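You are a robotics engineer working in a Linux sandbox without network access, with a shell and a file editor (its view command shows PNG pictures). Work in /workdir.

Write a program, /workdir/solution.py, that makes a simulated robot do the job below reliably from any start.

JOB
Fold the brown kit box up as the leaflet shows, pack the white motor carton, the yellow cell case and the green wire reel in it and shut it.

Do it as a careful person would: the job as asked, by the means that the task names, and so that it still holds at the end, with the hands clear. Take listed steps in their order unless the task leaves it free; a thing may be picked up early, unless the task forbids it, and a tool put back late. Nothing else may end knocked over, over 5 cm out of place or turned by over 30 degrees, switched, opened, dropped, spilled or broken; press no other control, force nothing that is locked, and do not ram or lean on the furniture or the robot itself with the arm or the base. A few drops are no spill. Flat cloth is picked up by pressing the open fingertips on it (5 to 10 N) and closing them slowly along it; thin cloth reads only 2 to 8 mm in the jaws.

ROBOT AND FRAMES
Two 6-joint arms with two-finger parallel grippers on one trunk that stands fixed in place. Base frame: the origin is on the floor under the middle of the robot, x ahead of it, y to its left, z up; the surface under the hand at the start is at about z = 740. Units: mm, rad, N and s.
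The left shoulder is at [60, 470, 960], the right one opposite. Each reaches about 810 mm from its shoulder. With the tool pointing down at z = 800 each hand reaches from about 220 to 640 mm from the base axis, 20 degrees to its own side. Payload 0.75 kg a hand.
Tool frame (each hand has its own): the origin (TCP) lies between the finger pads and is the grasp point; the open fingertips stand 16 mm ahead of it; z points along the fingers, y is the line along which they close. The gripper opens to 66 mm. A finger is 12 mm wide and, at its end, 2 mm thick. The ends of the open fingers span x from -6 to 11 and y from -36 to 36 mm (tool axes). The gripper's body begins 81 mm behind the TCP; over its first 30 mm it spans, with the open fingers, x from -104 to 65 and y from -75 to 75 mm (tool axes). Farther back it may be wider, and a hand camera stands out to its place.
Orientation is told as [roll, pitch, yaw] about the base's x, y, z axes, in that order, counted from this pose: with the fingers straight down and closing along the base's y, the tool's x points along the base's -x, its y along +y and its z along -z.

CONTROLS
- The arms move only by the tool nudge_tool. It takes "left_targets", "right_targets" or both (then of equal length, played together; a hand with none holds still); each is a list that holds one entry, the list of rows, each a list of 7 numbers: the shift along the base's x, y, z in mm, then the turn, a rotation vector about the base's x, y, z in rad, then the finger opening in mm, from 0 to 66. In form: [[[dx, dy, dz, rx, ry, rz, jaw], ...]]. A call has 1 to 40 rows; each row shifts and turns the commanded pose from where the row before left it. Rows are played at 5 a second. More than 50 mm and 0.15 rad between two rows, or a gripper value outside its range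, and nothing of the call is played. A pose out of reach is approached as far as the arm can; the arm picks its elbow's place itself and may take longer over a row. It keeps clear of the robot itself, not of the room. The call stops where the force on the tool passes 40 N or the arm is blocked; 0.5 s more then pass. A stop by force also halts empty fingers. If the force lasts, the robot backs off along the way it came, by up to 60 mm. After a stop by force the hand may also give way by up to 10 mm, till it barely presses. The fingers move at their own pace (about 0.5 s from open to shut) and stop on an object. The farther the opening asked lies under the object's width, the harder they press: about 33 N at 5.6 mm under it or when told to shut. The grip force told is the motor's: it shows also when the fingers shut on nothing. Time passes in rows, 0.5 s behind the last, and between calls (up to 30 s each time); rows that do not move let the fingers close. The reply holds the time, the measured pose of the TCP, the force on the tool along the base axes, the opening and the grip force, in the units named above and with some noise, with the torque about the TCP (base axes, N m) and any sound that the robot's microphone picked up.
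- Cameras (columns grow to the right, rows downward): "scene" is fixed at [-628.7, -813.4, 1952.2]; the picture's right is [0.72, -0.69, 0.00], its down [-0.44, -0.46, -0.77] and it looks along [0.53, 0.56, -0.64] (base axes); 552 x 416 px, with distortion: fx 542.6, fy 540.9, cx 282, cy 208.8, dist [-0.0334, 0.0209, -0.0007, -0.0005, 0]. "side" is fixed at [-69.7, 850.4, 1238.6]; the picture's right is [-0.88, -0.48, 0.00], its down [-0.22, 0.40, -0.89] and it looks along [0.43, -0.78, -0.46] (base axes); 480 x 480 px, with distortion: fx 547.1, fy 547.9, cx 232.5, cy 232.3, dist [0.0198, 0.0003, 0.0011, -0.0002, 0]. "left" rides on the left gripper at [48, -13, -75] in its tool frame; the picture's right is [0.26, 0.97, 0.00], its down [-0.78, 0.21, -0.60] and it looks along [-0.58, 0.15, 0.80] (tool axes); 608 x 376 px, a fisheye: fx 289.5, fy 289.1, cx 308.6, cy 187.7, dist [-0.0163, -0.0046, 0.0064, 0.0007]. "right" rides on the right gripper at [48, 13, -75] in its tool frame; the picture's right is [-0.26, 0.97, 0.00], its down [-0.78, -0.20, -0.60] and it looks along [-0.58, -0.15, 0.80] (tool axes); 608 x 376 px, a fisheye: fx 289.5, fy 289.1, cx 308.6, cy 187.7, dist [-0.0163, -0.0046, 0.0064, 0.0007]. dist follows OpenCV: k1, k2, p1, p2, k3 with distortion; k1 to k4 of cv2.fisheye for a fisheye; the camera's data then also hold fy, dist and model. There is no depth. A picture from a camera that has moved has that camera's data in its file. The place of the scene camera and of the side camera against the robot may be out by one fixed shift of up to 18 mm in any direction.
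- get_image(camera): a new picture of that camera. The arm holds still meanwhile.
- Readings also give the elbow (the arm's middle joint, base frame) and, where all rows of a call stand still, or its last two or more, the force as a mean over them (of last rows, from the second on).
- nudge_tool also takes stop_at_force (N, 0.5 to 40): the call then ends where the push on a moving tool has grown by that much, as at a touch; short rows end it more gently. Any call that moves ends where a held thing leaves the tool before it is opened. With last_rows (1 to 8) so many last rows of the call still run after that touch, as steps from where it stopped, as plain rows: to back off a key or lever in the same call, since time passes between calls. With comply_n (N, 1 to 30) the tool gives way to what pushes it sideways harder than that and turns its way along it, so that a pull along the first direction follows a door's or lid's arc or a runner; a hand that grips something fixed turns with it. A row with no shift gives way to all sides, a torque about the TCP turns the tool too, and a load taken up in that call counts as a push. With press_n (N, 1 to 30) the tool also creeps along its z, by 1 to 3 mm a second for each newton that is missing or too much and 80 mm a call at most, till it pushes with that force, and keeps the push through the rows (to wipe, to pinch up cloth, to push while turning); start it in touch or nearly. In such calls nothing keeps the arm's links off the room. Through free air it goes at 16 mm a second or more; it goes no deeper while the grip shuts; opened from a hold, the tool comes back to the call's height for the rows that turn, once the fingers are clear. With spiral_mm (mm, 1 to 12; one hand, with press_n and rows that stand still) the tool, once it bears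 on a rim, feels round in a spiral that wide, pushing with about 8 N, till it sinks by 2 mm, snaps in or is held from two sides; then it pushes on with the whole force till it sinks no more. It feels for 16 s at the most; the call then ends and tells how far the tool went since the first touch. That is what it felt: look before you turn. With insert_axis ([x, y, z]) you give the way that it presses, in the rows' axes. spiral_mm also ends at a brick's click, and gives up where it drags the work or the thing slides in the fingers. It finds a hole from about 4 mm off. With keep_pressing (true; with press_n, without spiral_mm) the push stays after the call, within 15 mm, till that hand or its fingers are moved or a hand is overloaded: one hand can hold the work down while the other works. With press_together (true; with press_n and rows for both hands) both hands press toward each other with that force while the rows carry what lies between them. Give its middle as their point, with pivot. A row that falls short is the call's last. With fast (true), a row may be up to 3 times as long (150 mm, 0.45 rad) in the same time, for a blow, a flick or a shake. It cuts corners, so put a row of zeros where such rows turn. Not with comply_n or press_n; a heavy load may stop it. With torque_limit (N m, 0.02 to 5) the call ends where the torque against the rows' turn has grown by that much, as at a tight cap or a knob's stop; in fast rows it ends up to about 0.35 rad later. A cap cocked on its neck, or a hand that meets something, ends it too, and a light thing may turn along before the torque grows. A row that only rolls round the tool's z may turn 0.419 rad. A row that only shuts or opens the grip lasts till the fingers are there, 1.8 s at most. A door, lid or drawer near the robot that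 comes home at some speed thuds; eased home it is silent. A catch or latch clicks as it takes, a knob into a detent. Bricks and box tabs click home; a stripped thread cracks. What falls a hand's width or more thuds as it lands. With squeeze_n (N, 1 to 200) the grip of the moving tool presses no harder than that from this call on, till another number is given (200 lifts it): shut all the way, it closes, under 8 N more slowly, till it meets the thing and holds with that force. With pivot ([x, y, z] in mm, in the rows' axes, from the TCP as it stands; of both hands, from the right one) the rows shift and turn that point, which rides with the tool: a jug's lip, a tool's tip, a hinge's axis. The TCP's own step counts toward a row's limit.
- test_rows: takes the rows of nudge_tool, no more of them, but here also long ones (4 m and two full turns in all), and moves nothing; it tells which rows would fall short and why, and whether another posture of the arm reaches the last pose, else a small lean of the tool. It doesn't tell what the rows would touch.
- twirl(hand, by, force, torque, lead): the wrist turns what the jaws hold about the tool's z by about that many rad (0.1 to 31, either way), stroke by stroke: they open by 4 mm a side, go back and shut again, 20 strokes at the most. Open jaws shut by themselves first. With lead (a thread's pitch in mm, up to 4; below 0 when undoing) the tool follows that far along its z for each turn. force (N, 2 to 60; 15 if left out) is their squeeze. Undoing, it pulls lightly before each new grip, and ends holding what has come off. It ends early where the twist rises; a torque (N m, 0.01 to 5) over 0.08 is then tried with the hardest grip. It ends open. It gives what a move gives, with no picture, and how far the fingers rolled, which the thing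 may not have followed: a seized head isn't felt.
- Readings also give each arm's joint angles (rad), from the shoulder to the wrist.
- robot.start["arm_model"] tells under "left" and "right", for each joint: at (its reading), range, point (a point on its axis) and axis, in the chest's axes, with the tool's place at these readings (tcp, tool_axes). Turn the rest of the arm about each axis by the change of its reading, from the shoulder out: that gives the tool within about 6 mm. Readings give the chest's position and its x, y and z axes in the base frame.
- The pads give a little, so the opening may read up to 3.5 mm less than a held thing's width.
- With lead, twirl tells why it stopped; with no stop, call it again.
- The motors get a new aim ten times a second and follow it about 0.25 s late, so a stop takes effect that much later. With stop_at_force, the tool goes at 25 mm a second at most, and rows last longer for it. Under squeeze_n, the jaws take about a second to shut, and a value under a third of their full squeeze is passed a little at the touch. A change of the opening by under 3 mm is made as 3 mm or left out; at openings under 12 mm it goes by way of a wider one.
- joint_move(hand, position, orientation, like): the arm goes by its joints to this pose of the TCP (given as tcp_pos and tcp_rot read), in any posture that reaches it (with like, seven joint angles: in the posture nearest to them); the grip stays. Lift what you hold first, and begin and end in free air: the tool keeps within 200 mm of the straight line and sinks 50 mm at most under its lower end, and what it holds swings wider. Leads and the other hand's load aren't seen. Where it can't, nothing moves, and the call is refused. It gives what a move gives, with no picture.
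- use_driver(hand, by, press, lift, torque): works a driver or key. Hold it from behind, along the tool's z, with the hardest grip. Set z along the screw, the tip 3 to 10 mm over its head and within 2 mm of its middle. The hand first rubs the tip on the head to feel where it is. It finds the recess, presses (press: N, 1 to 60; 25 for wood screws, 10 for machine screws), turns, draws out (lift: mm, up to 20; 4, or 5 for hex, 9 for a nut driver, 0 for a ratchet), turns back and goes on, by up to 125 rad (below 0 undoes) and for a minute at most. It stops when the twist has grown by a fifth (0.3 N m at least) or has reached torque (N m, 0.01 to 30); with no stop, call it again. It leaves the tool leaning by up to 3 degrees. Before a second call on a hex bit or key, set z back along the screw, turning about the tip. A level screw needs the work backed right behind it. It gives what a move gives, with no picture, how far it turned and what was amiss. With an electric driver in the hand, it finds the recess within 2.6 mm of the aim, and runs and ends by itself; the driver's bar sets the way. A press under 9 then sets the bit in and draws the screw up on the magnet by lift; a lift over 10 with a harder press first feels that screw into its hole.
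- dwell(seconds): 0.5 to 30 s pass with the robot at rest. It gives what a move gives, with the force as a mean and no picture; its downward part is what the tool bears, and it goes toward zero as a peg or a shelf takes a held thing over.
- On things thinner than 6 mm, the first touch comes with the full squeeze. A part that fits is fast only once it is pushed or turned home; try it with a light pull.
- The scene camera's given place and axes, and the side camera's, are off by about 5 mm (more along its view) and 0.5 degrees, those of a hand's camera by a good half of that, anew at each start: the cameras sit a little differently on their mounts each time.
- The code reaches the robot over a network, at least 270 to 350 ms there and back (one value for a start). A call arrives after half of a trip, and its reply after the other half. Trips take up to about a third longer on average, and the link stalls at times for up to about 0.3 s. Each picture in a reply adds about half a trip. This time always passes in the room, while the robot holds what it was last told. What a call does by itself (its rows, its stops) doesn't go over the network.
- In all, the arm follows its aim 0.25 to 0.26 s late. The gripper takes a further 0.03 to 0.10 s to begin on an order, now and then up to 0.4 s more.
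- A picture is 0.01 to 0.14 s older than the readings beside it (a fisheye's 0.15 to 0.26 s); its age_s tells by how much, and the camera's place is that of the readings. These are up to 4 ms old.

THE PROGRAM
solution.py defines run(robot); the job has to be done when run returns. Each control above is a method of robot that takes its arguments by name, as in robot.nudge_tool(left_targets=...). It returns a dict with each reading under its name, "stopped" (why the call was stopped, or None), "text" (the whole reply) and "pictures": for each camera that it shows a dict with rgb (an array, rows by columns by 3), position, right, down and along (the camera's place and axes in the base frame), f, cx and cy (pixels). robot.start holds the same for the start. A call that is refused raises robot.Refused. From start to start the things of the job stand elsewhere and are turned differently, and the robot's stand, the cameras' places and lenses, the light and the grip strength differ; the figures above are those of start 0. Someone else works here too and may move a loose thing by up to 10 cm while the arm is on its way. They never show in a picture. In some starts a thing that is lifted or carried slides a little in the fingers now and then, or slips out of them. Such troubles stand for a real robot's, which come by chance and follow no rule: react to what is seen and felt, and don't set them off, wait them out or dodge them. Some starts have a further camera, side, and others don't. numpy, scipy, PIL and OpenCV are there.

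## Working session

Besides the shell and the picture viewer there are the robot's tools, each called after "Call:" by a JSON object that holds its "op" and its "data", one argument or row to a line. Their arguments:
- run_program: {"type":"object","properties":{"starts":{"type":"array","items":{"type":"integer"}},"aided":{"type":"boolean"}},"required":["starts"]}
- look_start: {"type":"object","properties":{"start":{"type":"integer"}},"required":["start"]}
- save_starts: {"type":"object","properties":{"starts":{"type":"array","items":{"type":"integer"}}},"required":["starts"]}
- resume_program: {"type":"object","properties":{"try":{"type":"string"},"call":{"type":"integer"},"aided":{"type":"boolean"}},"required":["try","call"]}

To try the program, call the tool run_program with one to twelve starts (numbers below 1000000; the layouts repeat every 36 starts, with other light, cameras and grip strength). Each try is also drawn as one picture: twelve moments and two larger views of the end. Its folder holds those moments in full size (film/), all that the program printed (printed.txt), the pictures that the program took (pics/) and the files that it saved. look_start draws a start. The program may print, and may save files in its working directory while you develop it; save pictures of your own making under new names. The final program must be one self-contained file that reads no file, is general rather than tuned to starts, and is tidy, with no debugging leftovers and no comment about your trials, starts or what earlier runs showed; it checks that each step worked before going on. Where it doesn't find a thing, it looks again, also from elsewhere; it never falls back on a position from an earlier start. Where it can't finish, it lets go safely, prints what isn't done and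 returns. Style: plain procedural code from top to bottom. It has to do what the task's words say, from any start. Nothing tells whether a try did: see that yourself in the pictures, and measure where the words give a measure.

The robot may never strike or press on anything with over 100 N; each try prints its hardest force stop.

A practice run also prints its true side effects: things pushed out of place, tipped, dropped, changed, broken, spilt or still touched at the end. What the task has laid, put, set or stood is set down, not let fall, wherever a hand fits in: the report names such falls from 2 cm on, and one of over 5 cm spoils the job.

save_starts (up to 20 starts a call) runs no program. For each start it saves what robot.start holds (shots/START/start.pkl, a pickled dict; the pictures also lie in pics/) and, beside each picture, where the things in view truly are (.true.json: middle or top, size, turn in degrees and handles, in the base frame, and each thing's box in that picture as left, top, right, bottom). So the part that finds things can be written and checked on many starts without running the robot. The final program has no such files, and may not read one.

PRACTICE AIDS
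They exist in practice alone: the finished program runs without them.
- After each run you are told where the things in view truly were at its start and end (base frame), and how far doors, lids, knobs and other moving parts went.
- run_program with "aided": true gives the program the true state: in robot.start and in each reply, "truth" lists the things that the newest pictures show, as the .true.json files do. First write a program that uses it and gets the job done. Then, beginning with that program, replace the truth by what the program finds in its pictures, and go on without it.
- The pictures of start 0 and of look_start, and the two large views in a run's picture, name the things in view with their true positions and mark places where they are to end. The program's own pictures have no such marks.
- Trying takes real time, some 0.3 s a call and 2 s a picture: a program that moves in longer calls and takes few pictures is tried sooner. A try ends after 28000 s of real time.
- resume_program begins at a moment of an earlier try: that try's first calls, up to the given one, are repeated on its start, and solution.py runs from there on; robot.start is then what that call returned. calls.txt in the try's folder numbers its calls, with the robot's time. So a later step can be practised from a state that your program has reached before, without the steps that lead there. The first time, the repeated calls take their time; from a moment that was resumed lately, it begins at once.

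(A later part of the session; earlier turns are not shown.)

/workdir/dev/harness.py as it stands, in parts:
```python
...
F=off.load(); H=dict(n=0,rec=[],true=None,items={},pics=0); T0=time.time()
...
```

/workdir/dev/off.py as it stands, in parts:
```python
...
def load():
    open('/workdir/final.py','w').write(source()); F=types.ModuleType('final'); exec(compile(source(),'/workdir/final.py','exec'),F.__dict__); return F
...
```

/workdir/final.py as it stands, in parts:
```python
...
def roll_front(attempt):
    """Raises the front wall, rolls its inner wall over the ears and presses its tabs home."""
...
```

```bash
cd /workdir; cat src/p7_pack.py; cat dev/harness.py; cat dev/l.sh dev/ed.py
```

```text
# ---------------------------------------------------------------- the items

def spot_item(views, name):
    place, score = max((find_item(view, name) for view in views), key=lambda found: found[1])
    if score > 1.5:
        ITEM[name] = place
    return score > 1.5


def search_item(name):
    """Looks over the table for an item from one place after another."""
    for x, y, toward, tilt in ((380, 380, 0, 0), (520, 380, 0, 18), (420, 400, 50, 10), (420, 200, 0, 5), (560, 250, -30, 25)):
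        if spot_item(both_pictures({hand: (x, y * SIDE[hand]) for hand in SIDE}, toward, tilt, 360), name):
            return
    raise Trouble(f'the {name} was not found')


def grasp_plan(name, hand, place, goal, headings):
    """The hand's axes at an item and at its goal, with the least lean and twist that the arm takes at both."""
    plans = []
    for tilt in (0, 8, 16, 24, 32):
        for toward in range(-180, 180, 15) if name == 'wire reel' else (place[2], place[2] + 180):
            for roll in (0, 180):
                for final in headings:
                    ends = (np.r_[place[:2], TABLE + 9], lean(toward, tilt, roll)), (goal, lean(final, tilt, roll))
                    if all(comfortable(hand, tip + [0, 0, rise], axes) for tip, axes in ends for rise in (0, 80)):
                        twists = [inverse(hand, tip - axes @ TIP, axes)[5] for tip, axes in ends]
                        plans.append((tilt + 5 * np.abs(twists).sum(), len(plans), ends[0][1], ends[1][1]))
    if not plans:
        raise Trouble(f'the {name} is out of reach')
    return min(plans)[2:]


def carry(name, goal, headings):
    """Looks at an item from close by, takes it across its width and sets it down with the fingertips at the goal."""
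    width = ITEMS[name][1]
    hand = 'left' if ITEM[name][1] > 0 else 'right'
    for _ in range(5):
        here, (grip, final) = np.r_[ITEM[name][:2], TABLE + 9], grasp_plan(name, hand, ITEM[name], goal, headings)
        travel({hand: (*eased(hand, here + [0, 0, 70] - 30 * grip[:, 2], grip), 66), OTHER[hand]: post(OTHER[hand])})
        place, score = find_item(take_picture(hand), name, here[:2], 140)
        if score < 1.3:
            search_item(name)
            continue
        ITEM[name] = place
        if np.linalg.norm(place[:2] - here[:2]) < 15:
            break
    else:
        raise Trouble(f'the {name} was not seen from close by')
    here, (grip, final) = np.r_[ITEM[name][:2], TABLE + 9], grasp_plan(name, hand, ITEM[name], goal, headings)
    travel({hand: (here + [0, 0, 50], grip, 66)}, TABLE + 59)
    follow({hand: [(here + [0, 0, z], grip, 66) for z in (35, 20, 8, 0, 0)] + [(here, grip, 0)] * 6}, squeeze_n=25)

    def check_hold():
        if not width - 8 < gap(hand) < width + 4:
            ARM[hand]['load'] = None
            raise Trouble(f'the {name} is not in the fingers')

    check_hold()
    ARM[hand]['load'] = here, grip
    follow({hand: [(here + [0, 0, z], grip, 0) for z in (3, 8, 14, 14)]})
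    check_hold()
    travel({hand: (goal + [0, 0, 62], final, 0)}, TABLE + 74)
    check_hold()
    follow({hand: [(goal + [0, 0, z], final, 0) for z in (45, 25, 10, 3, 0)] + [(goal, final, 0, (0, 0, -3))] * 2})
    ARM[hand]['load'] = None
    follow({hand: [(goal + [0, 0, z], final, min(66, width + 9)) for z in (0, 0, 0, 12, 35, 60, 90)]}, squeeze_n=200)
    ITEM[name] = np.r_[goal[:2], np.degrees(np.arctan2(final[1, 1], final[0, 1])) + 90]


def in_the_way(place):
    """Whether an item here would meet the blank on its way to the work place, or a hand that folds it there."""
    def near(box, margin, front_margin):
        x, y, _ = local(np.r_[place[:2], TABLE], box)
        return np.hypot(max(abs(x) - 136, 0), max(y - 354, -196 - front_margin - y, 0)) < 43 + margin

    return near(WORK, 30, 25) or any(near(box, 8, 0) for box in poses_between(BOX, WORK, 20) + [BOX])


def free_spot(name, views):
    """The nearest place out of the way where the pictures show bare table."""
    def bare(spot):
        disc = table_points(spot[0] + np.arange(-56, 57, 8), spot[1] + np.arange(-56, 57, 8))
        disc = disc[np.linalg.norm(disc[..., :2] - spot, axis=-1) < 60]
        own = np.linalg.norm(disc[:, :2] - ITEM[name][:2], axis=1) < 70
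        return (own | (np.max([sample(view['brown'], project(view, disc)) for view in views], 0) > 0.5)).all()

    side = np.sign(ITEM[name][1])
    spots = [np.array([x, side * y], float) for x in range(300, 601, 15) for y in range(340, 561, 15)]
    for spot in sorted(spots, key=lambda spot: np.linalg.norm(spot - ITEM[name][:2])):
        apart = min(np.linalg.norm(spot - ITEM[other][:2]) for other in ITEMS if other != name)
        if apart > 105 and not any(in_the_way(spot + [0, dy]) for dy in (-12, 12)) and bare(spot):
            return spot
    raise Trouble(f'there is no free place for the {name}')


def clear_the_way(views):
    for name in ITEMS:
        if not spot_item(views, name):
            search_item(name)
    for name in ITEMS:
        work(f'moving the {name} aside', lambda: not in_the_way(ITEM[name]),
             lambda attempt: carry(name, np.r_[free_spot(name, views), TABLE + 9], (-30, 0, 30)))


def unpacked():
    """The items that do not lie flat on the box's bottom, clear of its walls."""
    travel({'left': watching('left', world([0, 0, 0]), 0, -6, 330)})
    view, loose = take_picture('left'), []
    for name, (length, width, _) in ITEMS.items():
        place, score = find_item(view, name, world([0, 0, 0])[:2], 110, TABLE + 3)
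        if score > 1.3:
            ITEM[name] = place
        c, s = np.abs(heading(place[2] - BOX['yaw']))
        size = np.array([width, width] if name == 'wire reel' else [length * c + width * s, length * s + width * c])
        if score <= 1.3 or (np.abs(local(np.r_[place[:2], TABLE])[:2]) + size / 2 > 76).any():
            loose.append(name)
    return loose


def pack():
    boxes = sorted(list(ITEMS)[1:], key=lambda name: -ITEM[name][1])
    slots = dict(zip(['wire reel'] + boxes, ((0, 42, 12), (32, -24, 12), (-31, -24, 12))))
    loose = list(ITEMS)
    for _ in range(8):
        try:
            carry(loose[0], world(slots[loose[0]]), (BOX['yaw'] - 90,))
        except Trouble as why:
            print(f'packing the {loose[0]}: {why}')
            let_go()
        look()
        loose = unpacked()
        if not loose:
            return travel({'left': post('left')})
    raise Trouble('not in the box: ' + ', '.join(loose))


# ---------------------------------------------------------------- shutting

def lower_lid():
    """Each hand forks a wing: one fingertip behind the lid carries it over while the other pad folds the wing in."""
    forks = np.array([[0.88, -0.12, 0.46, -20, 0, 38], [0.75, 0.05, 0.65, -28, 0, 32.5],
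                      [0.5, 0.25, 0.83, -37, 0, 22.3], [0.5, 0.25, 0.83, -34, 23.4, 13.5]])

    def fork(hand, back, lid, along, x, stage=3, squeeze=0, clear=0, behind=0):
        """The rear fingertip behind the lid; stage tells how far the fork has turned round the lid's edge."""
        s = SIDE[hand]
        wrist, across = np.array([np.interp(stage, range(4), c) for c in forks.T]).reshape(2, 3) * [s, 1, 1]
        z = -unit(wrist)
        y = -s * unit(across - z * (across @ z))
        return pose(on_lid(back, lid, along, 4 + clear) + [s * x, behind, 0] - across / 2,
                    np.column_stack([np.cross(y, z), y, z]), 43, (-s * squeeze, 0, 0))

    def both(keys):
        follow({hand: [fork(hand, *key) for key in keys] for hand in SIDE}, squeeze_n=200)

    def along(back, lid):
        return 100 - 27 * heading(back + lid - 120)[1]

    back, lid = BOX['back'] - 4, BOX['lid'] - 4
    for hand in SIDE:
        travel({hand: fork(hand, back, lid, 135, 120, 0, 0, 0, 12)}, 900)
    both(between([(back, lid, 135, 120, 0, 0, 0, 12), (back, lid, 135, 70, 0, 0, 0, 12), (46, 18, 130, 70, 0.4, 0, 0, 12),
                  (58, 23, 125, 70, 1, 0, 0, 10), (72, 28, 112, 70, 2, 0, 0, 3), (76, 30, 105, 72, 3, 0, 0, 0),
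                  (77, 31, 105, 61, 3, 2, 0, 0), (78, 32, 105, 50, 3, 4, 0, 0)], 4))
    both([(b, l, along(b, l), 50, 3, 4) for b, l in between([(78, 32), (83, 40), (87, 50), (90, 62), (91, 72)], 4)])
    BOX.update({'back': 90, 'lid': 71, 'wing+': 88, 'wing-': 88})
    both([(91, 72, along(91, 72), x, 3, 0, clear)
          for x, clear in ((52, 0), (57, 0), (63, 0), (68, 1), (70, 4), (75, 12), (85, 30), (95, 55))])


def tuck_flap():
    """With one fingertip on the lid, the other pad steers the flap in behind the front wall; then it presses shut."""
    def at(lid, outside=0, clear=0, force=0):
        _, y, z = on_lid(90, lid, 173)
        z += 4.8 + clear - (64.5 - outside) / np.tan(np.radians(lid))
        return pose([42, y + 31.5 - outside, z], lean(180, 42), 66, (0, 0, -force))

    lid = min(BOX['lid'], 73)
    travel({'left': at(lid, 22, 35)}, 900)
    follow({'left': [at(lid, *key) for key in between([(22, 35), (20, 3), (5, 3), (-3, 2)], 3)]
            + [at(angle, -3, 0, 2) for angle in (73, 73, 74, 75, 76, 77, 78, 79, 80, 80)]
            + [at(angle, outside, 0, 3) for angle, outside in ((82, 0), (84, 3), (86, 4), (88, 4), (90, 4))]
            + [at(90, 4, 0, force) for force in (5, 7, 7, 7)]})
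    BOX['lid'] = 89
    lift('left', 70)

"""dev wrapper round the final program: logging, truth, resume. MODE: 'truth' replaces what look() finds."""
import sys,pickle,glob,copy,time,traceback; sys.path.insert(0,'/workdir/dev')
import numpy as np, cv2, off, boxm
F=off.load(); H=dict(n=0,rec=[],true=None,items={},pics=0); T0=time.time()
NAMES={'wire reel':'green wire reel','motor carton':'white motor carton','cell case':'yellow cell case'}
OLD={n:n.replace('front ear','fear').replace('back ear','bear') for n in list(F.PANELS)[1:]}
def log(*a):
    with open('log.txt','a') as f: print(*a,file=f)
def f1(v,n=1): return '['+' '.join(f'{a:.{n}f}' for a in v)+']'
def state(): return copy.deepcopy(dict(ARM={h:{k:v for k,v in a.items() if k!='brightest'} for h,a in F.ARM.items()},BOX=F.BOX,ITEM=F.ITEM,mirror=F.LINK['mirror'],true=H['true'],items=H['items'],off=H.get('off'),seen=F.LINK.get('seen')))
def true_box():
    b=H['true']; m=F.LINK['mirror']
    if not b: return None
    sw=lambda n:n if m>0 or n[-1] not in'+-' else n[:-1]+('-' if n[-1]=='+' else '+')
    return dict(x=b['x'],y=b['y']*m,yaw=np.degrees(b['yaw']) if m>0 else 180-np.degrees(b['yaw']),**{n:np.degrees(b.get(OLD[sw(n)],0)) for n in OLD})
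def true_item(n):
    t=H['items'].get(n); m=F.LINK['mirror']; return t and np.array([t['centre'][0],t['centre'][1]*m,t['yaw']*m,t['centre'][2],t['tilt']])
def fresh(n): return OLD[n if F.LINK['mirror']>0 or n[-1] not in'+-' else n[:-1]+('-' if n[-1]=='+' else '+')] in H['fresh']
def take_truth(r):
    if 'truth' in r:
        T={t['name']:t for t in r['truth']}; H['true']=boxm.box_from_truth(T,H['true']); H['T']=T; H.setdefault('fresh',set()).update(k for k,v in boxm.TN.items() if 'brown kit box '+v in T)
        H['items'].update({n:T[m] for n,m in NAMES.items() if m in T})
def where():
    f=[x for x in traceback.extract_stack() if x.filename.endswith('final.py') and x.name not in('follow','travel','lift','work','take_picture','both_pictures','<lambda>','<listcomp>','both')]
    return (f[-1].name+':'+str(f[-1].lineno)) if f else '-'
class Proxy:
    def __init__(s,robot): s.r=robot; s.start=robot.start; s.Refused=robot.Refused
    def nudge_tool(s,**kw):
        k=H.get('split'); keys=[a for a in kw if a.endswith('_targets')]; n=len(kw[keys[0]][0])
        if not k or any(x.name in('travel','pin','lift') for x in traceback.extract_stack()[-4:]): return s.one(**kw)
        text=''
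        for i in range(0,n,k):
            r=s.one(**{**kw,**{a:[kw[a][0][i:i+k]] for a in keys}}); text+=r['text']; s.get_image(H.get('cam','scene')); t=true_box(); log('      row',min(i+k,n),f1([t['x'],t['y'],t['yaw']%360]),angles(t))
            if r['stopped']: break
        return {**r,'text':text}
    def one(s,**kw):
        try: r=s.r.nudge_tool(**kw)
        except s.Refused as e: H['n']+=1; log(H['n'],where(),'REFUSED',str(e)[:200]); raise
        H['n']+=1; F.LINK['reply']=r; out=[]; tb=true_box() if 0 else F.BOX; B=F.turn('z',tb.get('yaw',0))
        for h in F.SIDE:
            if F.real(h)+'_targets' in kw:
                p,R=F.tip_pose(h,F.joints(h)); a,Ra=F.aim(h); f=np.array(r[F.real(h)+'_force'])*[1,F.LINK['mirror'],1]
                out.append(f"{h[0]} {f1(F.local(p) if F.BOX else p)} d{f1((p-a)@B)} r{f1(np.degrees(F.rotvec(R@Ra.T))@B)} F{f1(f@B,0)} g{F.gap(h)}")
        extra=[l for l in r['text'].split('\n') if l and not l.startswith(('t:','left_','right_','chest','left joints','right joints','stop'))]
        free=any(x.name=='travel' for x in traceback.extract_stack()[-5:])
        log(H['n'],('go ' if free else '')+where(),' | '.join(out),(r['stopped'] or '')[:90],extra or '')
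        H['rec'].append(dict(kind='move',n=H['n'],free=free,at=where(),r={k:v for k,v in r.items() if k not in('pictures','truth')},hands=[h for h in F.SIDE if F.real(h)+'_targets' in kw],st=state())); return r
    def dwell(s,**kw): H['n']+=1; return s.r.dwell(**kw)
    def get_image(s,camera):
        r=s.r.get_image(camera=camera); H['n']+=1; take_truth(r); p=dict(r['pictures'][camera]); p['rgb']=cv2.imencode('.png',p['rgb'])[1]
        H['rec'].append(dict(kind='pic',n=H['n'],cam=camera,at=where(),pic=p,st=state(),box=true_box(),items={n:true_item(n) for n in NAMES})); return r
def angles(b,t=None): return ' '.join(f"{OLD[n]}={b[n]:.0f}"+(f"/{t[n]:.0f}"+'?'*(not fresh(n)) if t else '') for n in OLD if abs(b[n])>3 or t and abs(t[n])>3)
def checkpoint():
    H['rec'].append(dict(kind='mark',n=H['n'],st=state(),bright={h:F.ARM[h]['brightest'] for h in F.SIDE} if not any(x['kind']=='mark' for x in H['rec']) else None,r={k:v for k,v in F.LINK['reply'].items() if k not in('pictures','truth')}))
def install(mode):
    look0,cal0,solve0,find0=F.look,F.calibrate,F.solve_calibration,F.find_item
    def look(*c):
        before=dict(F.BOX); seen=dict(F.LINK['seen']); H['fresh']=set(); v=look0(*c); t=true_box(); b=F.BOX
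        H['rec'].append(dict(kind='look',n=H['n'],before=before,after=dict(b),changed=c,true=t,fresh=[n for n in OLD if fresh(n)],seen=seen))
        if t:
            log(H['n'],'LOOK',c,f1([t['x'],t['y'],t['yaw']%360]),'err',f1([b['x']-t['x'],b['y']-t['y'],F.wrapped(b['yaw']-t['yaw'])]),angles(b,t))
            if 'truth' in mode:
                o=H.get('off',np.zeros(2)); e=np.array([b['x']-t['x'],b['y']-t['y']])-o; b.update({n:t[n] for n in OLD if fresh(n)})
                if np.abs(e).max()>5 or abs(F.wrapped(b['yaw']-t['yaw']))>2: log('   LOOK pose replaced'); b.update(x=t['x']+o[0],y=t['y']+o[1],yaw=t['yaw'])
                F.LINK['seen']=dict(b)
        else: log(H['n'],'LOOK',c,f1([b['x'],b['y'],b['yaw']%360]),angles(b))
        checkpoint(); return v
    def solve(views):
        r=solve0(views); t=true_box(); b=F.BOX
        log(H['n'],'CAL',len(views),' '.join(f'{h[0]}{m:.1f}' for h,m in r),'err',t and f1([b['x']-t['x'],b['y']-t['y'],F.wrapped(b['yaw']-t['yaw'])]))
        if t: H['off']=np.array([b['x']-t['x'],b['y']-t['y']])
        for h in F.SIDE: c=F.ARM[h]['calibration']; log('   ',h,f1(c[:6]*1000),f1(c[6:9]),f1(c[9:]*1000))
        return r
    def find(view,name,*a):
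        p,s=find0(view,name,*a); t=true_item(name)
        if a: log(H['n'],'ITEM',name,f1(p),f'{s:.2f}','true',t is not None and f1(t))
        return p,s
    F.look,F.solve_calibration,F.find_item=look,solve,find
def go(robot,mode='',run=None,then=None):
    """run: folder number to resume from (at the robot's current call); then: what to do instead of F.run"""
    install(mode); P=Proxy(robot); take_truth(robot.start)
    try:
        if robot.start['t']>0 and run:
            rec=pickle.load(open(glob.glob(f"/workdir/runs/{run[0]}_start{__import__(chr(111)+chr(115)).getcwd().split(chr(116))[-1]}/rec.pkl")[0],'rb')); marks=[x for x in rec if x['kind']=='mark']; x=[x for x in marks if x['n']==run[1]][-1]; st=x['st']
            F.LINK.update(robot=P,reply=x['r'],heard='',mirror=st['mirror']); F.ARM.update(st['ARM']); F.BOX.update(st['BOX']); F.ITEM.update(st['ITEM']); H.update(n=run[1],true=st['true'],items=st['items'],off=st['off']); F.LINK['seen']=st['seen']
            for h in F.SIDE: F.ARM[h]['brightest']=marks[0]['bright'][h]
            checkpoint(); then()
        elif then: F.LINK.update(robot=P,reply=robot.start,heard=''); F.take_over(1); then()
        else: F.run(P)
    except F.Trouble as e: log('TROUBLE',e); print('trouble',e)
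    except Exception: log(traceback.format_exc()); raise
    finally: log('wall',round(time.time()-T0),'t',F.LINK['reply']['t']); pickle.dump(H['rec'],open('rec.pkl','wb'))
# log of a run without free moves: sh dev/l.sh RUN|- [regex] [lo hi]
python - "$@" <<'P'
import sys,glob,re
d=sorted(glob.glob('/workdir/runs/*'))[-1] if sys.argv[1]=='-' else glob.glob("/workdir/runs/*"+sys.argv[1].replace("/","_start")+("" if "/" in sys.argv[1] else "_*"))[0]
pat=sys.argv[2] if len(sys.argv)>2 else '.'; lo=int(sys.argv[3]) if len(sys.argv)>3 else 0; hi=int(sys.argv[4]) if len(sys.argv)>4 else 99999; print('==',d[14:])
for l in open(d+'/log.txt'):
    w=l.split()
    if not w or not re.search(pat,l) or (w[0].isdigit() and (not lo<=int(w[0])<=hi or (w[1]=='go' and 'go' not in pat and 'stopped' not in l and 'REFUSED' not in l))): continue
    print(re.sub(r'\.0\b','',l.rstrip()).replace('the force on the tool passed its limit','force')[:int(__import__("os").environ.get("W",230))])
P
import glob
def sub(old,new,count=1):
    hits=[f for f in sorted(glob.glob('/workdir/src/p*.py')) if old in open(f).read()]
    assert len(hits)==1,(len(hits),old[:70]); s=open(hits[0]).read(); assert count==0 or s.count(old)==count,(s.count(old),old[:70]); open(hits[0],'w').write(s.replace(old,new))
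def func(name,new):
    import re
    for f in sorted(glob.glob('/workdir/src/p*.py')):
        s=open(f).read(); m=re.search(r'^def '+name+r'\(.*?(?=^\S|\Z)',s[:],re.S|re.M)
        if m:
            a=s.index('def '+name+'(') if s.startswith('def '+name+'(') else s.index('\ndef '+name+'(')+1; r=re.search(r'\n(?=\S)',s[a:]); b=a+r.end() if r else len(s)
            tail='\n\n\n' if r else '\n\n'
            open(f,'w').write(s[:a]+(new.strip('\n')+tail if new.strip() else '')+s[b:]); return
    raise KeyError(name)
```

```bash
cd /workdir; W=330 sh dev/l.sh 077/14 . 155 215
```

```text
== 077_start14
    left [2.9 -1.7 1.6 2.9 36.2 -32.9] [1.6 1.8 2.7] [1.6 -1.3 -2.7]
    right [6.4 -0.5 3.8 -16 33.4 76] [3.5 -1.4 -1] [2.2 -3.8 -0]
    left [2.8 -1.7 1.6 3 36.1 -32.7] [1.6 1.8 2.7] [1.6 -1.2 -2.7]
    right [6 -0.2 3.3 -15.9 33.6 75.2] [3.5 -1.5 -1] [2.1 -3.7 -0.1]
155 LOOK () [422.4 61.6 179.1] err [-8.7 -3 -0.3] side+=90/89 fear+=88/88 bear+=87/-41? side-=91/0? fear-=87/88 bear-=86/87?
157 pin:823 r [1.5 23.4 3.6] d[1.5 -1.6 0.6] r[-0.1 0 0.6] F[7 9 21] g0
159 start_flap:841 l [-0.7 -163.4 3.3] d[-0.7 -1.4 1.8] r[-0.2 -0.6 1.2] F[5 -15 4] g65.4
160 start_flap:844 l [-0.7 -158 18.8] d[-0.7 -1.7 -2.5] r[0.4 -0.8 1.2] F[5 -21 17] g55.5
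161 start_flap:850 l [-0.4 -171.1 31.5] d[-0.4 0.4 -0.2] r[-0.2 -0.3 0.4] F[-7 6 -4] g65.7
163 roll_front:938 l [-47.3 -130.7 68.8] d[-2.3 -1.2 5.8] r[0.4 0.2 0.4] F[1 -4 -3] g0
164 roll_front:942 l [-46.4 -83.7 26.7] d[-1.4 -2.2 3.6] r[0.1 -0.1 0.4] F[2 -1 3] g21.3 stopped in row 33 (left hand): the held thing left the tool; the commanded pose is now the
165 roll_front:942 l [-47.1 -83.2 26.2] d[-2.1 -1.7 3.2] r[0.2 0.1 0.3] F[2 -3 11] g21.3 | r [-0.3 24.6 2.8] d[-0.3 -0.4 -0.2] r[0.3 0.6 0.7] F[-6 -7 14] g0
166 roll_front:947 l [-46.8 -89.2 14.8] d[-1.8 -1.1 1.8] r[0.1 0.2 -0.2] F[3 -3 23] g8.7
167 roll_front:949 l [-46.7 -89.7 14.8] d[-1.7 -1.6 0.8] r[-0 0.1 -0.1] F[2 -1 -3] g8.4
168 roll_front:950 r [2.2 25.3 72.1] d[2.2 0.3 -5.9] r[0.3 -0.5 -0] F[0 0 -5] g0
170 roll_front:952 r [68.7 -81.3 43.9] d[3.9 5.4 -8.3] r[1.1 -1.3 -0.7] F[5 14 27] g0
171 roll_front:954 l [-44.7 -89.1 17] d[0.3 -1 -3] r[-0.2 -0.4 0.2] F[-1 1 -6] g13.7
172 roll_front:957 l [-44.1 -90.3 81.9] d[0.9 -2.2 -3.1] r[-0.1 -0 0.3] F[1 -1 -4] g49.8
173 roll_front:958 r [65.9 -82.6 107.7] d[1.1 4.1 -4.6] r[1.1 0 0.1] F[-0 1 -4] g0
176 LOOK ('front',) [423 70.5 181.2] err [-9.7 -2.3 0.1] front=30/52 top=41/33 inner=79/79 side+=90/89 fear+=86/88 bear+=87/-41? side-=89/91 fear-=88/88 bear-=85/87?
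178 pin:823 r [1.6 24.4 2.2] d[1.6 -0.6 -0.8] r[0.4 0.5 0.5] F[-2 -2 20] g0
180 roll_front:938 l [-44.7 -127 64.1] d[0.3 2.5 1.1] r[0.4 -0.1 0.1] F[1 -1 -4] g0
181 roll_front:942 l [-45.6 -69.9 48] d[-0.6 11.5 24.9] r[2.5 1 0.7] F[17 -12 28] g21.7
182 roll_front:947 l [-48.6 -73.5 48.7] d[-3.6 14.6 35.7] r[5.7 1.2 0.1] F[-3 6 8] g12.9 stopped in row 2 (left hand): force at 40 N (the readings
183 let_go:1215 l [-49.1 -80.3 115.1] d[-0.5 -6.8 -3.6] r[-0.2 -0.2 0.6] F[1 -0 -4] g25.1
184 let_go:1215 r [1.9 26.1 67.7] d[3.3 -0.2 -6.3] r[0.5 -0.7 -0.1] F[1 -0 -5] g12.2
187 LOOK ('front',) [424.2 79.3 180.6] err [-9.7 -2.5 0.1] front=55/52 top=38/41 inner=79/78 side+=93/91 fear+=88/88 bear+=87/-41? side-=89/91 fear-=89/88 bear-=84/87?
190 drag_blank:808 l [1.1 -25.8 1.6] d[1.1 -0.8 -1.4] r[-0.1 -0 0.4] F[2 -3 12] g0 | r [1.6 209.6 1.7] d[1.6 -0.4 -1.3] r[-0 0.1 0.2] F[2 2 21] g0
191 drag_blank:816 l [-1.4 -24.2 70.5] d[-1.4 0.8 0.5] r[0.4 0.2 0.2] F[1 -0 -4] g0 | r [-1.6 212.4 67.4] d[-1.6 2.4 -2.6] r[-0.3 0.5 -0.2] F[1 1 -5] g0
194 LOOK () [419 61.4 180.5] err [-9.2 -2.4 -0.1] front=53/52 top=40/42 inner=77/78 side+=93/91? fear+=88/88 bear+=87/-41? side-=90/91 fear-=89/88 bear-=84/87?
196 pin:823 r [0.8 22.9 3] d[0.8 -2.1 -0] r[-0.3 0.3 0.2] F[4 4 21] g0
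198 roll_front:938 l [-46.6 -128.5 66.2] d[-1.6 1 3.2] r[0.6 0 0.6] F[3 -1 -4] g0
199 roll_front:942 l [-55.3 -91.8 51.1] d[-10.3 -10.4 28.1] r[10.8 0.4 0.6] F[-3 0 8] g32.3 stopped in row 28 (left hand): force at 40 N (the reading
200 let_go:1215 l [-52.4 -91.5 117.7] d[2.9 0.4 -3.4] r[0.1 -0.4 0.1] F[-0 -2 -4] g43.7
201 let_go:1215 r [-0.4 25.6 70.8] d[2.6 0.1 -2.6] r[0.2 -0.2 0.2] F[-4 -4 -4] g12.2
204 LOOK ('front',) [424 56.2 178.1] err [-9 -2.3 -0.1] front=27/45 top=39/53 inner=79/57 side+=92/91 fear+=87/88 bear+=86/-41? side-=90/91? fear-=88/88 bear-=85/87?
206 pin:823 r [-1 23.5 2.4] d[-1 -1.5 -0.6] r[0 0.5 0.4] F[-0 -1 18] g0
208 roll_front:938 l [-45.2 -126.6 66.6] d[-0.2 2.9 3.6] r[1 -0.1 -0.1] F[1 -1 -4] g0
209 roll_front:942 l [-57.5 -88.5 50.3] d[-12.5 -7.1 27.2] r[7.5 1.1 0.5] F[-5 2 4] g33.1 stopped in row 31 (left hand): force at 40 N (the reading
210 let_go:1215 l [-54 -86.3 117] d[3.5 2.2 -3.2] r[-0.1 -0.4 -0] F[0 -1 -5] g45.2
211 let_go:1215 r [-2.9 27.9 67.3] d[2.3 0.9 -6.4] r[0.6 -0.3 0] F[-2 -2 -5] g12.2
214 LOOK ('front',) [429 48.4 175] err [-9 -1.9 -0.2] front=27/43 top=38/53 inner=80/61 side+=92/91? fear+=88/88 bear+=86/-41? side-=90/91? fear-=88/88 bear-=85/86
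wall 351 t 743.9
```

```bash
cd /workdir; W=330 sh dev/l.sh 067/8 'roll_front|LOOK' 150 240 | head -50
```

```text
== 067_start8
154 LOOK ('back ear+',) [418.8 85.5 181.6] err [-0.9 -0.9 0.3] side+=90/90 fear+=89/88 bear+=86/-42? side-=89/90 fear-=89/89
163 LOOK ('back ear-',) [418.2 88.5 181.7] err [-0.8 -0.9 0.2] side+=90/90 fear+=88/88 bear+=87/-42? side-=90/90 fear-=88/89
172 LOOK ('back ear-',) [418.3 90.5 181.7] err [-1.1 -0.7 0.3] side+=91/90 fear+=89/88 bear+=88/-42? side-=90/90 fear-=88/88 bear-=-18/0?
183 LOOK ('back ear-',) [417.6 88.6 181] err [-1 -0.4 0.2] side+=90/90 fear+=89/88 bear+=88/-42? side-=91/92 fear-=88/88 bear-=94/0?
193 LOOK ('front',) [418.7 90.2 181.1] err [-0.7 -0.4 0] front=4/0 top=0/9 side+=90/90 fear+=89/88 bear+=87/-42? side-=91/92 fear-=89/88 bear-=91/0?
203 LOOK ('front',) [419.2 90.6 181] err [-1.2 -0.3 0.2] front=10/8 top=10/10 side+=90/90 fear+=89/87 bear+=87/-42? side-=91/92 fear-=88/88 bear-=91/0?
207 roll_front:907 l [-46.1 -130.4 66.7] d[-1.1 -0.9 3.7] r[0.2 0.2 0.1] F[0 -3 -3] g0
208 roll_front:911 l [-46 -82.4 27.3] d[-1 -0.9 4.3] r[0.3 -0.4 0.2] F[10 -9 11] g22.2
209 roll_front:916 l [-47 -84 25.7] d[-2 4.1 12.7] r[1.2 0.4 0.2] F[8 -5 32] g18
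210 roll_front:918 l [-46.1 -84.2 25.7] d[-1.1 3.9 11.7] r[1 0.2 0.1] F[4 -3 3] g17.8
211 roll_front:919 r [-1.3 25.8 77.3] d[-1.3 0.8 -0.7] r[0 -0.1 -0] F[-1 -0 -5] g0
213 roll_front:921 r [65 -86.2 50.1] d[0.1 0.5 -2.1] r[-0.2 -0.7 -0.6] F[-2 -1 29] g0
214 roll_front:923 l [-46.6 -85.8 26.4] d[-1.6 2.3 6.4] r[0.6 0.2 0.3] F[0 1 -6] g17.6
215 roll_front:926 l [-42.8 -86.7 85.1] d[2.2 1.4 0.1] r[0.5 -0.7 -0.3] F[1 -1 -5] g49.6
216 roll_front:927 r [65.3 -87.5 109.8] d[0.4 -0.9 -2.4] r[0 0.3 0.3] F[0 1 -5] g0
219 LOOK ('front',) [420.3 88 181.3] err [-1.3 0.3 0.2] front=34/51 top=36/57 inner=76/34 side+=91/90 fear+=88/88 bear+=87/-42? side-=89/92 fear-=90/89 bear-=90/0?
223 roll_front:907 l [-44.3 -127.7 65.2] d[0.7 1.8 2.2] r[0.2 -0.1 -0.2] F[0 -1 -5] g0
224 roll_front:911 l [-45.9 -85.6 22.7] d[-0.9 -4.2 -0.3] r[2.8 -0.9 0.2] F[-6 4 5] g20.6 stopped in row 32 (left hand): the held thing left the tool; the commanded pose is now the
225 roll_front:911 l [-44.4 -83.4 20] d[0.6 -1.9 -3] r[0.1 -0.2 0.2] F[6 -8 4] g22.4 | r [-0.9 24.9 2] d[-0.9 -0.1 -1] r[0.4 0.8 0.6] F[-9 -10 15] g0
226 roll_front:916 l [-45.8 -88.7 16.4] d[-0.8 -0.6 3.4] r[0.3 0.3 -0] F[2 -4 24] g8.6
227 roll_front:918 l [-44.9 -88.1 16.4] d[0.1 -0 2.4] r[0.3 0.2 -0.1] F[-2 -0 1] g8.4
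228 roll_front:919 r [1.6 25.5 74.4] d[1.6 0.5 -3.6] r[0.1 -0.1 -0.1] F[-4 -4 -4] g0
230 roll_front:921 r [65.8 -86.2 52.5] d[1 0.5 0.3] r[0.2 -0.9 -0.7] F[8 21 30] g0  ['heard: click, click']
231 roll_front:923 l [-43.5 -88.1 18.5] d[1.5 0 -1.5] r[-0.1 -0.2 0.2] F[2 -1 -4] g13.6
232 roll_front:926 l [-43.4 -87 84.1] d[1.6 1.1 -0.9] r[0.4 0.1 0] F[2 -0 -3] g49.6
233 roll_front:927 r [65.7 -86.2 108.4] d[0.8 0.4 -3.8] r[0.3 -0.1 -0.2] F[1 2 -4] g0
236 LOOK ('front',) [420.3 88.1 180.7] err [-1.3 -0.2 0.2] front=81/90 top=89/95 inner=88/84 side+=92/92 fear+=87/90 bear+=87/-42? side-=90/91 fear-=85/90 bear-=90/0?
```

```bash
cd /workdir; ls; ls dev | tr '\n' ' '; W=260 sh dev/l.sh 077/8 'roll_front|LOOK' 185 235 | head -40; grep -l 'click' runs/*/log.txt runs/*/printed.txt 2>/dev/null | tr '\n' ' '
```

```text
dev
final.py
geo.py
m.png
m2.png
pics
runs
shots
solution.py
src
start0
summ.py
__pycache__ base.py boxm.py cal2.py cal3.py cal4.py cal5.py cam.py coll.py ctl.py dry.py e.py e1.py e2.py ed.py fing.py flatfit.py harness.py it.py it2.py l.sh l2.sh l3.sh layouts.py lg.py mock.py off.py ov.py p6_old.txt prim.py prim_055.py prim_old.py resid.py rob.py sheet.py sight.pkl t.py x1.py == 077_start8
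189 LOOK ('front ear-',) [405.5 53.6 179.7] err [-1.4 -0.9 0.3] side+=95/83? fear+=89/88 bear+=-41/-42? side-=90/0? fear-=90/89 bear-=-43/-42
200 LOOK ('back ear+',) [404.7 52.9 179.5] err [-1.8 -0.4 0.3] side+=95/83? fear+=89/88 bear+=3/-42? side-=88/0? fear-=90/89 bear-=-42/-42
209 LOOK ('back ear+',) [404.1 55.6 179.6] err [-1.3 -0.6 0.2] side+=93/83? fear+=88/87 bear+=87/-42? side-=89/0? fear-=89/89 bear-=-43/-42
220 LOOK ('back ear-',) [405.9 53.4 179.5] err [-1.4 -0.9 0.3] side+=93/83? fear+=88/87 bear+=87/-42? side-=89/0? fear-=89/89 bear-=85/89
228 roll_front:938 l [-47.9 -132.3 66.6] d[-2.9 -2.8 3.6] r[0.1 0.3 0.4] F[4 -4 -1] g0
229 roll_front:942 l [-46.2 -79.6 34.1] d[-1.2 1.9 11] r[0.7 -0.2 0.5] F[14 -12 17] g33.6
230 roll_front:947 l [-46.5 -86.3 26.8] d[-1.5 1.8 13.8] r[0.5 0.2 -0.6] F[5 -3 32] g11.8
231 roll_front:949 l [-46.8 -88.1 23.2] d[-1.8 0 9.2] r[0.2 0.1 -0.5] F[4 -4 2] g8.4
232 roll_front:950 r [-1.2 23.3 79.2] d[-1.2 -1.7 1.2] r[-0.5 -0 -0.2] F[2 2 -5] g0
234 roll_front:952 r [64.1 -85.6 54.5] d[-0.8 1 2.3] r[-0 -0.5 -0.9] F[4 12 30] g0
235 roll_front:954 l [-46 -87.6 24] d[-1 0.5 4] r[0.2 -0.2 -0] F[0 -0 -4] g14
   LOOK pose replaced
   LOOK pose replaced
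runs/041_start14/log.txt runs/067_start8/log.txt 
```

```bash
cd /workdir; W=260 sh dev/l.sh 077/8 'roll_front|LOOK' 236 265 | head -30; grep -n -B12 -A6 'click' runs/041_start14/log.txt | cut -c1-260 | head -50
```

```text
== 077_start8
236 roll_front:957 l [-45.4 -88.4 86.4] d[-0.4 -0.3 1.4] r[0 -0.4 0] F[1 -1 -4] g50
237 roll_front:958 r [63.6 -85.8 112.6] d[-1.2 0.8 0.4] r[0.1 0.4 -0.3] F[0 3 -6] g0
240 LOOK ('front',) [408.8 50.9 179.4] err [-1.7 0.1 0.3] front=55/52 top=35/40 inner=76/76 side+=93/83? fear+=87/88 bear+=87/88 side-=89/0? fear-=89/89 bear-=87/89?
244 roll_front:938 l [-47.7 -128.3 67.3] d[-2.7 1.2 4.3] r[0.2 0.3 0.3] F[4 -2 -0] g0
245 roll_front:942 l [-54.6 -71 51.5] d[-9.6 10.4 28.4] r[2.9 1.7 0.1] F[10 -6 23] g22
246 roll_front:947 l [-44.8 -72.2 25.2] d[0.2 15.9 12.2] r[2.6 0.6 -0.2] F[-3 12 22] g0
247 roll_front:949 l [-42.5 -72.9 25] d[2.5 15.2 11] r[2.3 0.2 -0.3] F[-0 11 0] g0
248 roll_front:950 r [0.2 25.1 78.4] d[0.2 0.1 0.4] r[-0.1 0 0.1] F[-2 -1 -4] g0
250 roll_front:952 r [65.1 -82 43.2] d[0.3 4.6 -9] r[0.8 -1 -1.3] F[4 15 25] g0
251 roll_front:954 l [-47.9 -85.8 25.3] d[-2.9 2.3 5.3] r[0.9 -0.1 -0] F[-4 5 -3] g13.8
252 roll_front:957 l [-45.1 -87.3 85.5] d[-0.1 0.8 0.5] r[0.5 -0.5 -0.1] F[1 0 -4] g49.6
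253 roll_front:958 r [64.2 -85.7 110.3] d[-0.6 0.9 -1.9] r[0.2 0.3 -0.2] F[-1 1 -4] g0
256 LOOK ('front',) [419.9 86.6 185.5] err [-5.5 -0.6 -7.2] front=33/52 top=43/42 inner=82/74 side+=100/90 fear+=88/88 bear+=92/88? side-=84/92 fear-=88/89 bear-=93/89?
   LOOK pose replaced
263 LOOK () [413 60.8 181.3] err [-1.2 -0.3 0.3] front=53/51 top=40/42 inner=72/74 side+=91/90? fear+=88/87 bear+=89/88? side-=90/92 fear-=89/89 bear-=90/89?
   LOOK pose replaced
1:247 loose l [-43.3 -86.4 16.6] d[1.6 -0.4 -3.4] r[-0.2 -0.5 0.3] F[-1 0 -5] g14.1  ['heard: click, click']
2-248 PIC scene loose [417.0, 78.0, 742.0] -179.0 0 side+=91.1 side-=90.8 fear+=90.0 fear-=90.0 bear+=87.1 bear-=88.5 wing+=95.9 front=90.5 top=86.8 inner=93.7
3-250 PIC scene wait [417.0, 78.0, 742.0] -179.0 0 side+=91.1 side-=90.8 fear+=90.0 fear-=90.0 bear+=87.1 bear-=88.5 wing+=95.9 front=90.5 top=88.6 inner=91.9
4-251 looser l [-45.0 -85.6 20.7] d[-0.1 0.4 0.7] r[-0.2 -0.4 0.3] F[2 -1 -3] g19.4  
5-252 PIC scene looser [417.0, 78.0, 742.0] -179.0 0 side+=91.1 side-=90.8 fear+=90.0 fear-=90.0 bear+=87.1 bear-=88.5 wing+=95.9 front=90.5 top=89.0 inner=91.6
6-253 28 r [65.5 -86.4 51.4] d[0.5 0.5 0.2] r[0.1 -0.8 -0.3] F[1 6 35] g0.0  
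7-254 PIC scene 28 [417.0, 78.0, 742.0] -179.0 0 side+=91.1 side-=90.8 fear+=90.0 fear-=90.0 bear+=87.1 bear-=88.5 wing+=95.9 front=90.5 top=90.8 inner=89.8
```

```bash
cd /workdir; python - <<'P'
import json,glob
f=sorted(glob.glob('shots/14/*scene*.true.json')+glob.glob('shots/14/pics/*scene*.true.json'))[0]
T=json.load(open(f)); T=T if isinstance(T,list) else T.get('things',T)
for t in T:
    if any(k in t['name'] for k in('front','inner','top','base','bottom')) or t['name']=='brown kit box': print(json.dumps(t)[:420])
P
sed -n '/^def box_from_truth/,/^def /p' dev/boxm.py; grep -n 'TN *=' dev/boxm.py; cat dev/x1.py | head -30; cat solution.py
```

```text
{"name": "brown kit box", "centre": [398.0, -18.0, 741.0], "size": [173.0, 183.0, 3.0], "yaw": 173.0, "tilt": 0, "foot_top_z": [740.0, 743.0], "box": [236, 199, 313, 261]}
{"name": "brown kit box right front ear", "centre": [301.0, 111.0, 741.0], "handles": [[308.0, 134.0, 741.0]], "moves": "turns", "axis": [0.99, -0.11, 0.0], "pivot": [297.0, 82.0, 741.0], "now": -0.0, "shut_open": [90.0, 0.0], "box": [239, 183, 259, 199]}
{"name": "brown kit box inner wall", "centre": [418.0, 153.0, 741.0], "handles": [[420.0, 168.0, 741.0]], "moves": "turns", "axis": [0.99, -0.11, 0.0], "pivot": [415.0, 128.0, 741.0], "now": 0.0, "shut_open": [90.0, 0.0], "box": [261, 175, 318, 195]}
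{"name": "brown kit box wall top", "centre": [415.0, 125.0, 741.0], "moves": "turns", "axis": [0.99, -0.11, 0.0], "pivot": [414.0, 122.0, 741.0], "now": -0.0, "shut_open": [90.0, 0.0], "box": [260, 186, 317, 196]}
{"name": "brown kit box front wall", "centre": [411.0, 98.0, 741.0], "moves": "turns", "axis": [0.99, -0.11, 0.0], "pivot": [408.0, 73.0, 741.0], "now": -0.0, "shut_open": [90.0, 0.0], "box": [255, 187, 318, 210]}
def box_from_truth(T,old=None):
    b=dict(old or {}); t=T.get('brown kit box')
    if t is None: return b
    b.update(x=t['centre'][0],y=t['centre'][1],yaw=D(t['yaw'])); A=[(0,0)]; Bp=[t['centre'][:2]]
    for n,v in TN.items():
        if 'brown kit box '+v in T: b[n]=D(T['brown kit box '+v]['now'])
    PV={'side+':(86.5,0),'side-':(-86.5,0),'front':(0,-91.5),'back':(0,91.5),'lid':(0,140.6),'flap':(0,313.5),'top':(0,-140.5),'inner':(0,-147.4),'fear+':(111.8,-88),'fear-':(-111.8,-88),'bear+':(111.8,88),'bear-':(-111.8,88),'wing+':(82,227.3),'wing-':(-82,227.3)}
    P=placed({**b,'x':0,'y':0,'yaw':0})
    for n,v in PV.items():
        k='brown kit box '+TN[n]
        if k in T and all('brown kit box '+TN[m] in T for m in chain(n)): R,o=P[n]; A.append((R@[*v,0]+o)[:2]); Bp.append(T[k]['pivot'][:2])
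    A=np.array(A,float); Bp=np.array(Bp,float)
    if len(A)>3:
        a=A-A.mean(0); c=Bp-Bp.mean(0); y=np.arctan2((a[:,0]*c[:,1]-a[:,1]*c[:,0]).sum(),(a*c).sum()); o=Bp.mean(0)-Rz(y)[:2,:2]@A.mean(0); b.update(x=o[0],y=o[1],yaw=y)
    return b
def chain(n):
33:TN={'side+':'right side','side-':'left side','fear+':'right front ear','fear-':'left front ear','bear+':'right back ear','bear-':'left back ear','wing+':'right lid wing','wing-':'left lid wing','front':'front wall','top':'wall top','inner':'inner wall','back':'back wall','lid':'lid','flap':'lid flap'}
import numpy as np, harness
from harness import F,H,log,f1,true_box
def truth(name):
    F.LINK['robot'].get_image('scene'); t=true_box(); o=H['off']; F.BOX.update(x=t['x']+o[0],y=t['y']+o[1],yaw=t['yaw']); return t[name]
def trial(name,bias=0,wait=2,sq=7,push=14,top=9,leanby=None):
    hand,crease,outward,length,toward,inset=F.FLAPS[name]
    frame,origin=F.turn('z',outward),np.r_[crease,1.5]; upright=F.lean(toward,leanby if leanby is not None else 8 if name=='side-' else 5)
    def at(x,z,apart,tilt,jaw,push=0):
        rolled=frame@F.turn('y',-tilt-bias); half,axes=rolled@[apart/2,0,0],rolled@upright
        return F.pose(origin+frame@[x,0,z]+half,axes,min(jaw,66),(0,0,-push),F.TIP-axes.T@half)
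    def tips():
        tip,axes=F.tip_pose(hand,F.joints(hand)); a=axes[:,1]@F.turned(frame); a=a*np.sign(a[0]); c=(F.local(tip)-[*crease,0])@frame; g=F.gap(hand)
        i,o=c-a*g/2,c+a*g/2; return f'in({i[0]:.1f},{i[2]:.1f}) out({o[0]:.1f},{o[2]:.1f})'
    g,x=length+inset+2,-inset-5; s=[]
    F.follow({hand:[at(x+6,z,g,-5,g+6) for z in (14,14,9,6,4)]+[at(x+out,3.2,g,-5,g+out,2) for out in (6,3.5,1,0,0)]},squeeze_n=200); s.append(tips())
    level=-np.degrees(3/g)-0.3
    F.follow({hand:[at(x,1.5,g,level,g,p) for p in (5,10,push)]}); s.append(tips())
    F.follow({hand:[at(x,1.5,g,level,length-8,push)]*wait},squeeze_n=sq); s.append(tips())
    F.follow({hand:[at(x,1.5,g,t,length-8,push) for t in (-2,-.5,2,5,top)]}); s.append(tips()); a=truth(name)
    gg=F.gap(hand); F.follow({hand:[at(x,1.5,g,2,gg+4,8),at(x,3,g,0,gg+6),at(x+2,8,g,0,g+6),at(x+4,14,g,-2,g+6)]},squeeze_n=200); b=truth(name)
    log('TRIAL',name,f'bias {bias} wait {wait} sq {sq} lean {leanby}:',' | '.join(s),f'-> {a:.1f} rest {b:.1f}')
    return lambda: F.travel({hand:at(x+6,14,g,-5,g+6)})
def first(name):
    hand,crease,outward,length,toward,inset=F.FLAPS[name]
    F.travel({hand:F.pose(np.r_[crease,25]+F.turn('z',outward)@[22,0,0],F.turn("z",outward)@F.lean(toward,6),66)})
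def one(name,N=7,leanby=34,roll=6,top=15,down=0,dz=-2,g=60,go=False,step=1.5,joined=False,more=()):
    hand,leaning,crease,outward,length,spot=F.FLAPS[name]
    frame,origin=F.turn('z',outward),np.r_[crease,1.5]; rolled=frame@F.turn('y',roll)
    axes=rolled@frame.T@F.lean(leaning[0],leanby); half=rolled@[g/2,0,0]; corner=5*np.sin(np.radians(leanby))
    def at(angle,clear=0,N=0,dz=0,down=0):
import sys; sys.path.insert(0,'/workdir/dev')
import harness, x1
from harness import F,log,H
def go():
    name='side-'; hand,spot=F.FLAPS[name][::5]
    F.pin(F.OTHER[hand],spot,F.lean(-90*F.SIDE[hand],38,-40*F.SIDE[hand]*(1 if spot[0]>0 else -1)),16)
    H['split']=3; H['cam']='left'
    F.start_flap(name)
def run(robot): harness.go(robot,'truth',('077',102),go)
```

```bash
cd /workdir; cat > solution.py <<'P'
import sys; sys.path.insert(0,'/workdir/dev')
import harness
from harness import F,log,H
def go():
    f0=F.follow
    def follow(paths,**k):
        import traceback
        H['split']=3 if traceback.extract_stack()[-2].name=='roll_front' else None
        return f0(paths,**k)
    F.follow=follow; H['cam']='scene'
    harness.angles=lambda b,t=None:' '.join(f'{n}={b[n]:.1f}' for n in ('front','top','inner','front ear+','front ear-','side+','side-'))
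    F.roll_front(0)
def run(robot): harness.go(robot,'truth',('077',220),go)
P
```

```text
(no output)
```

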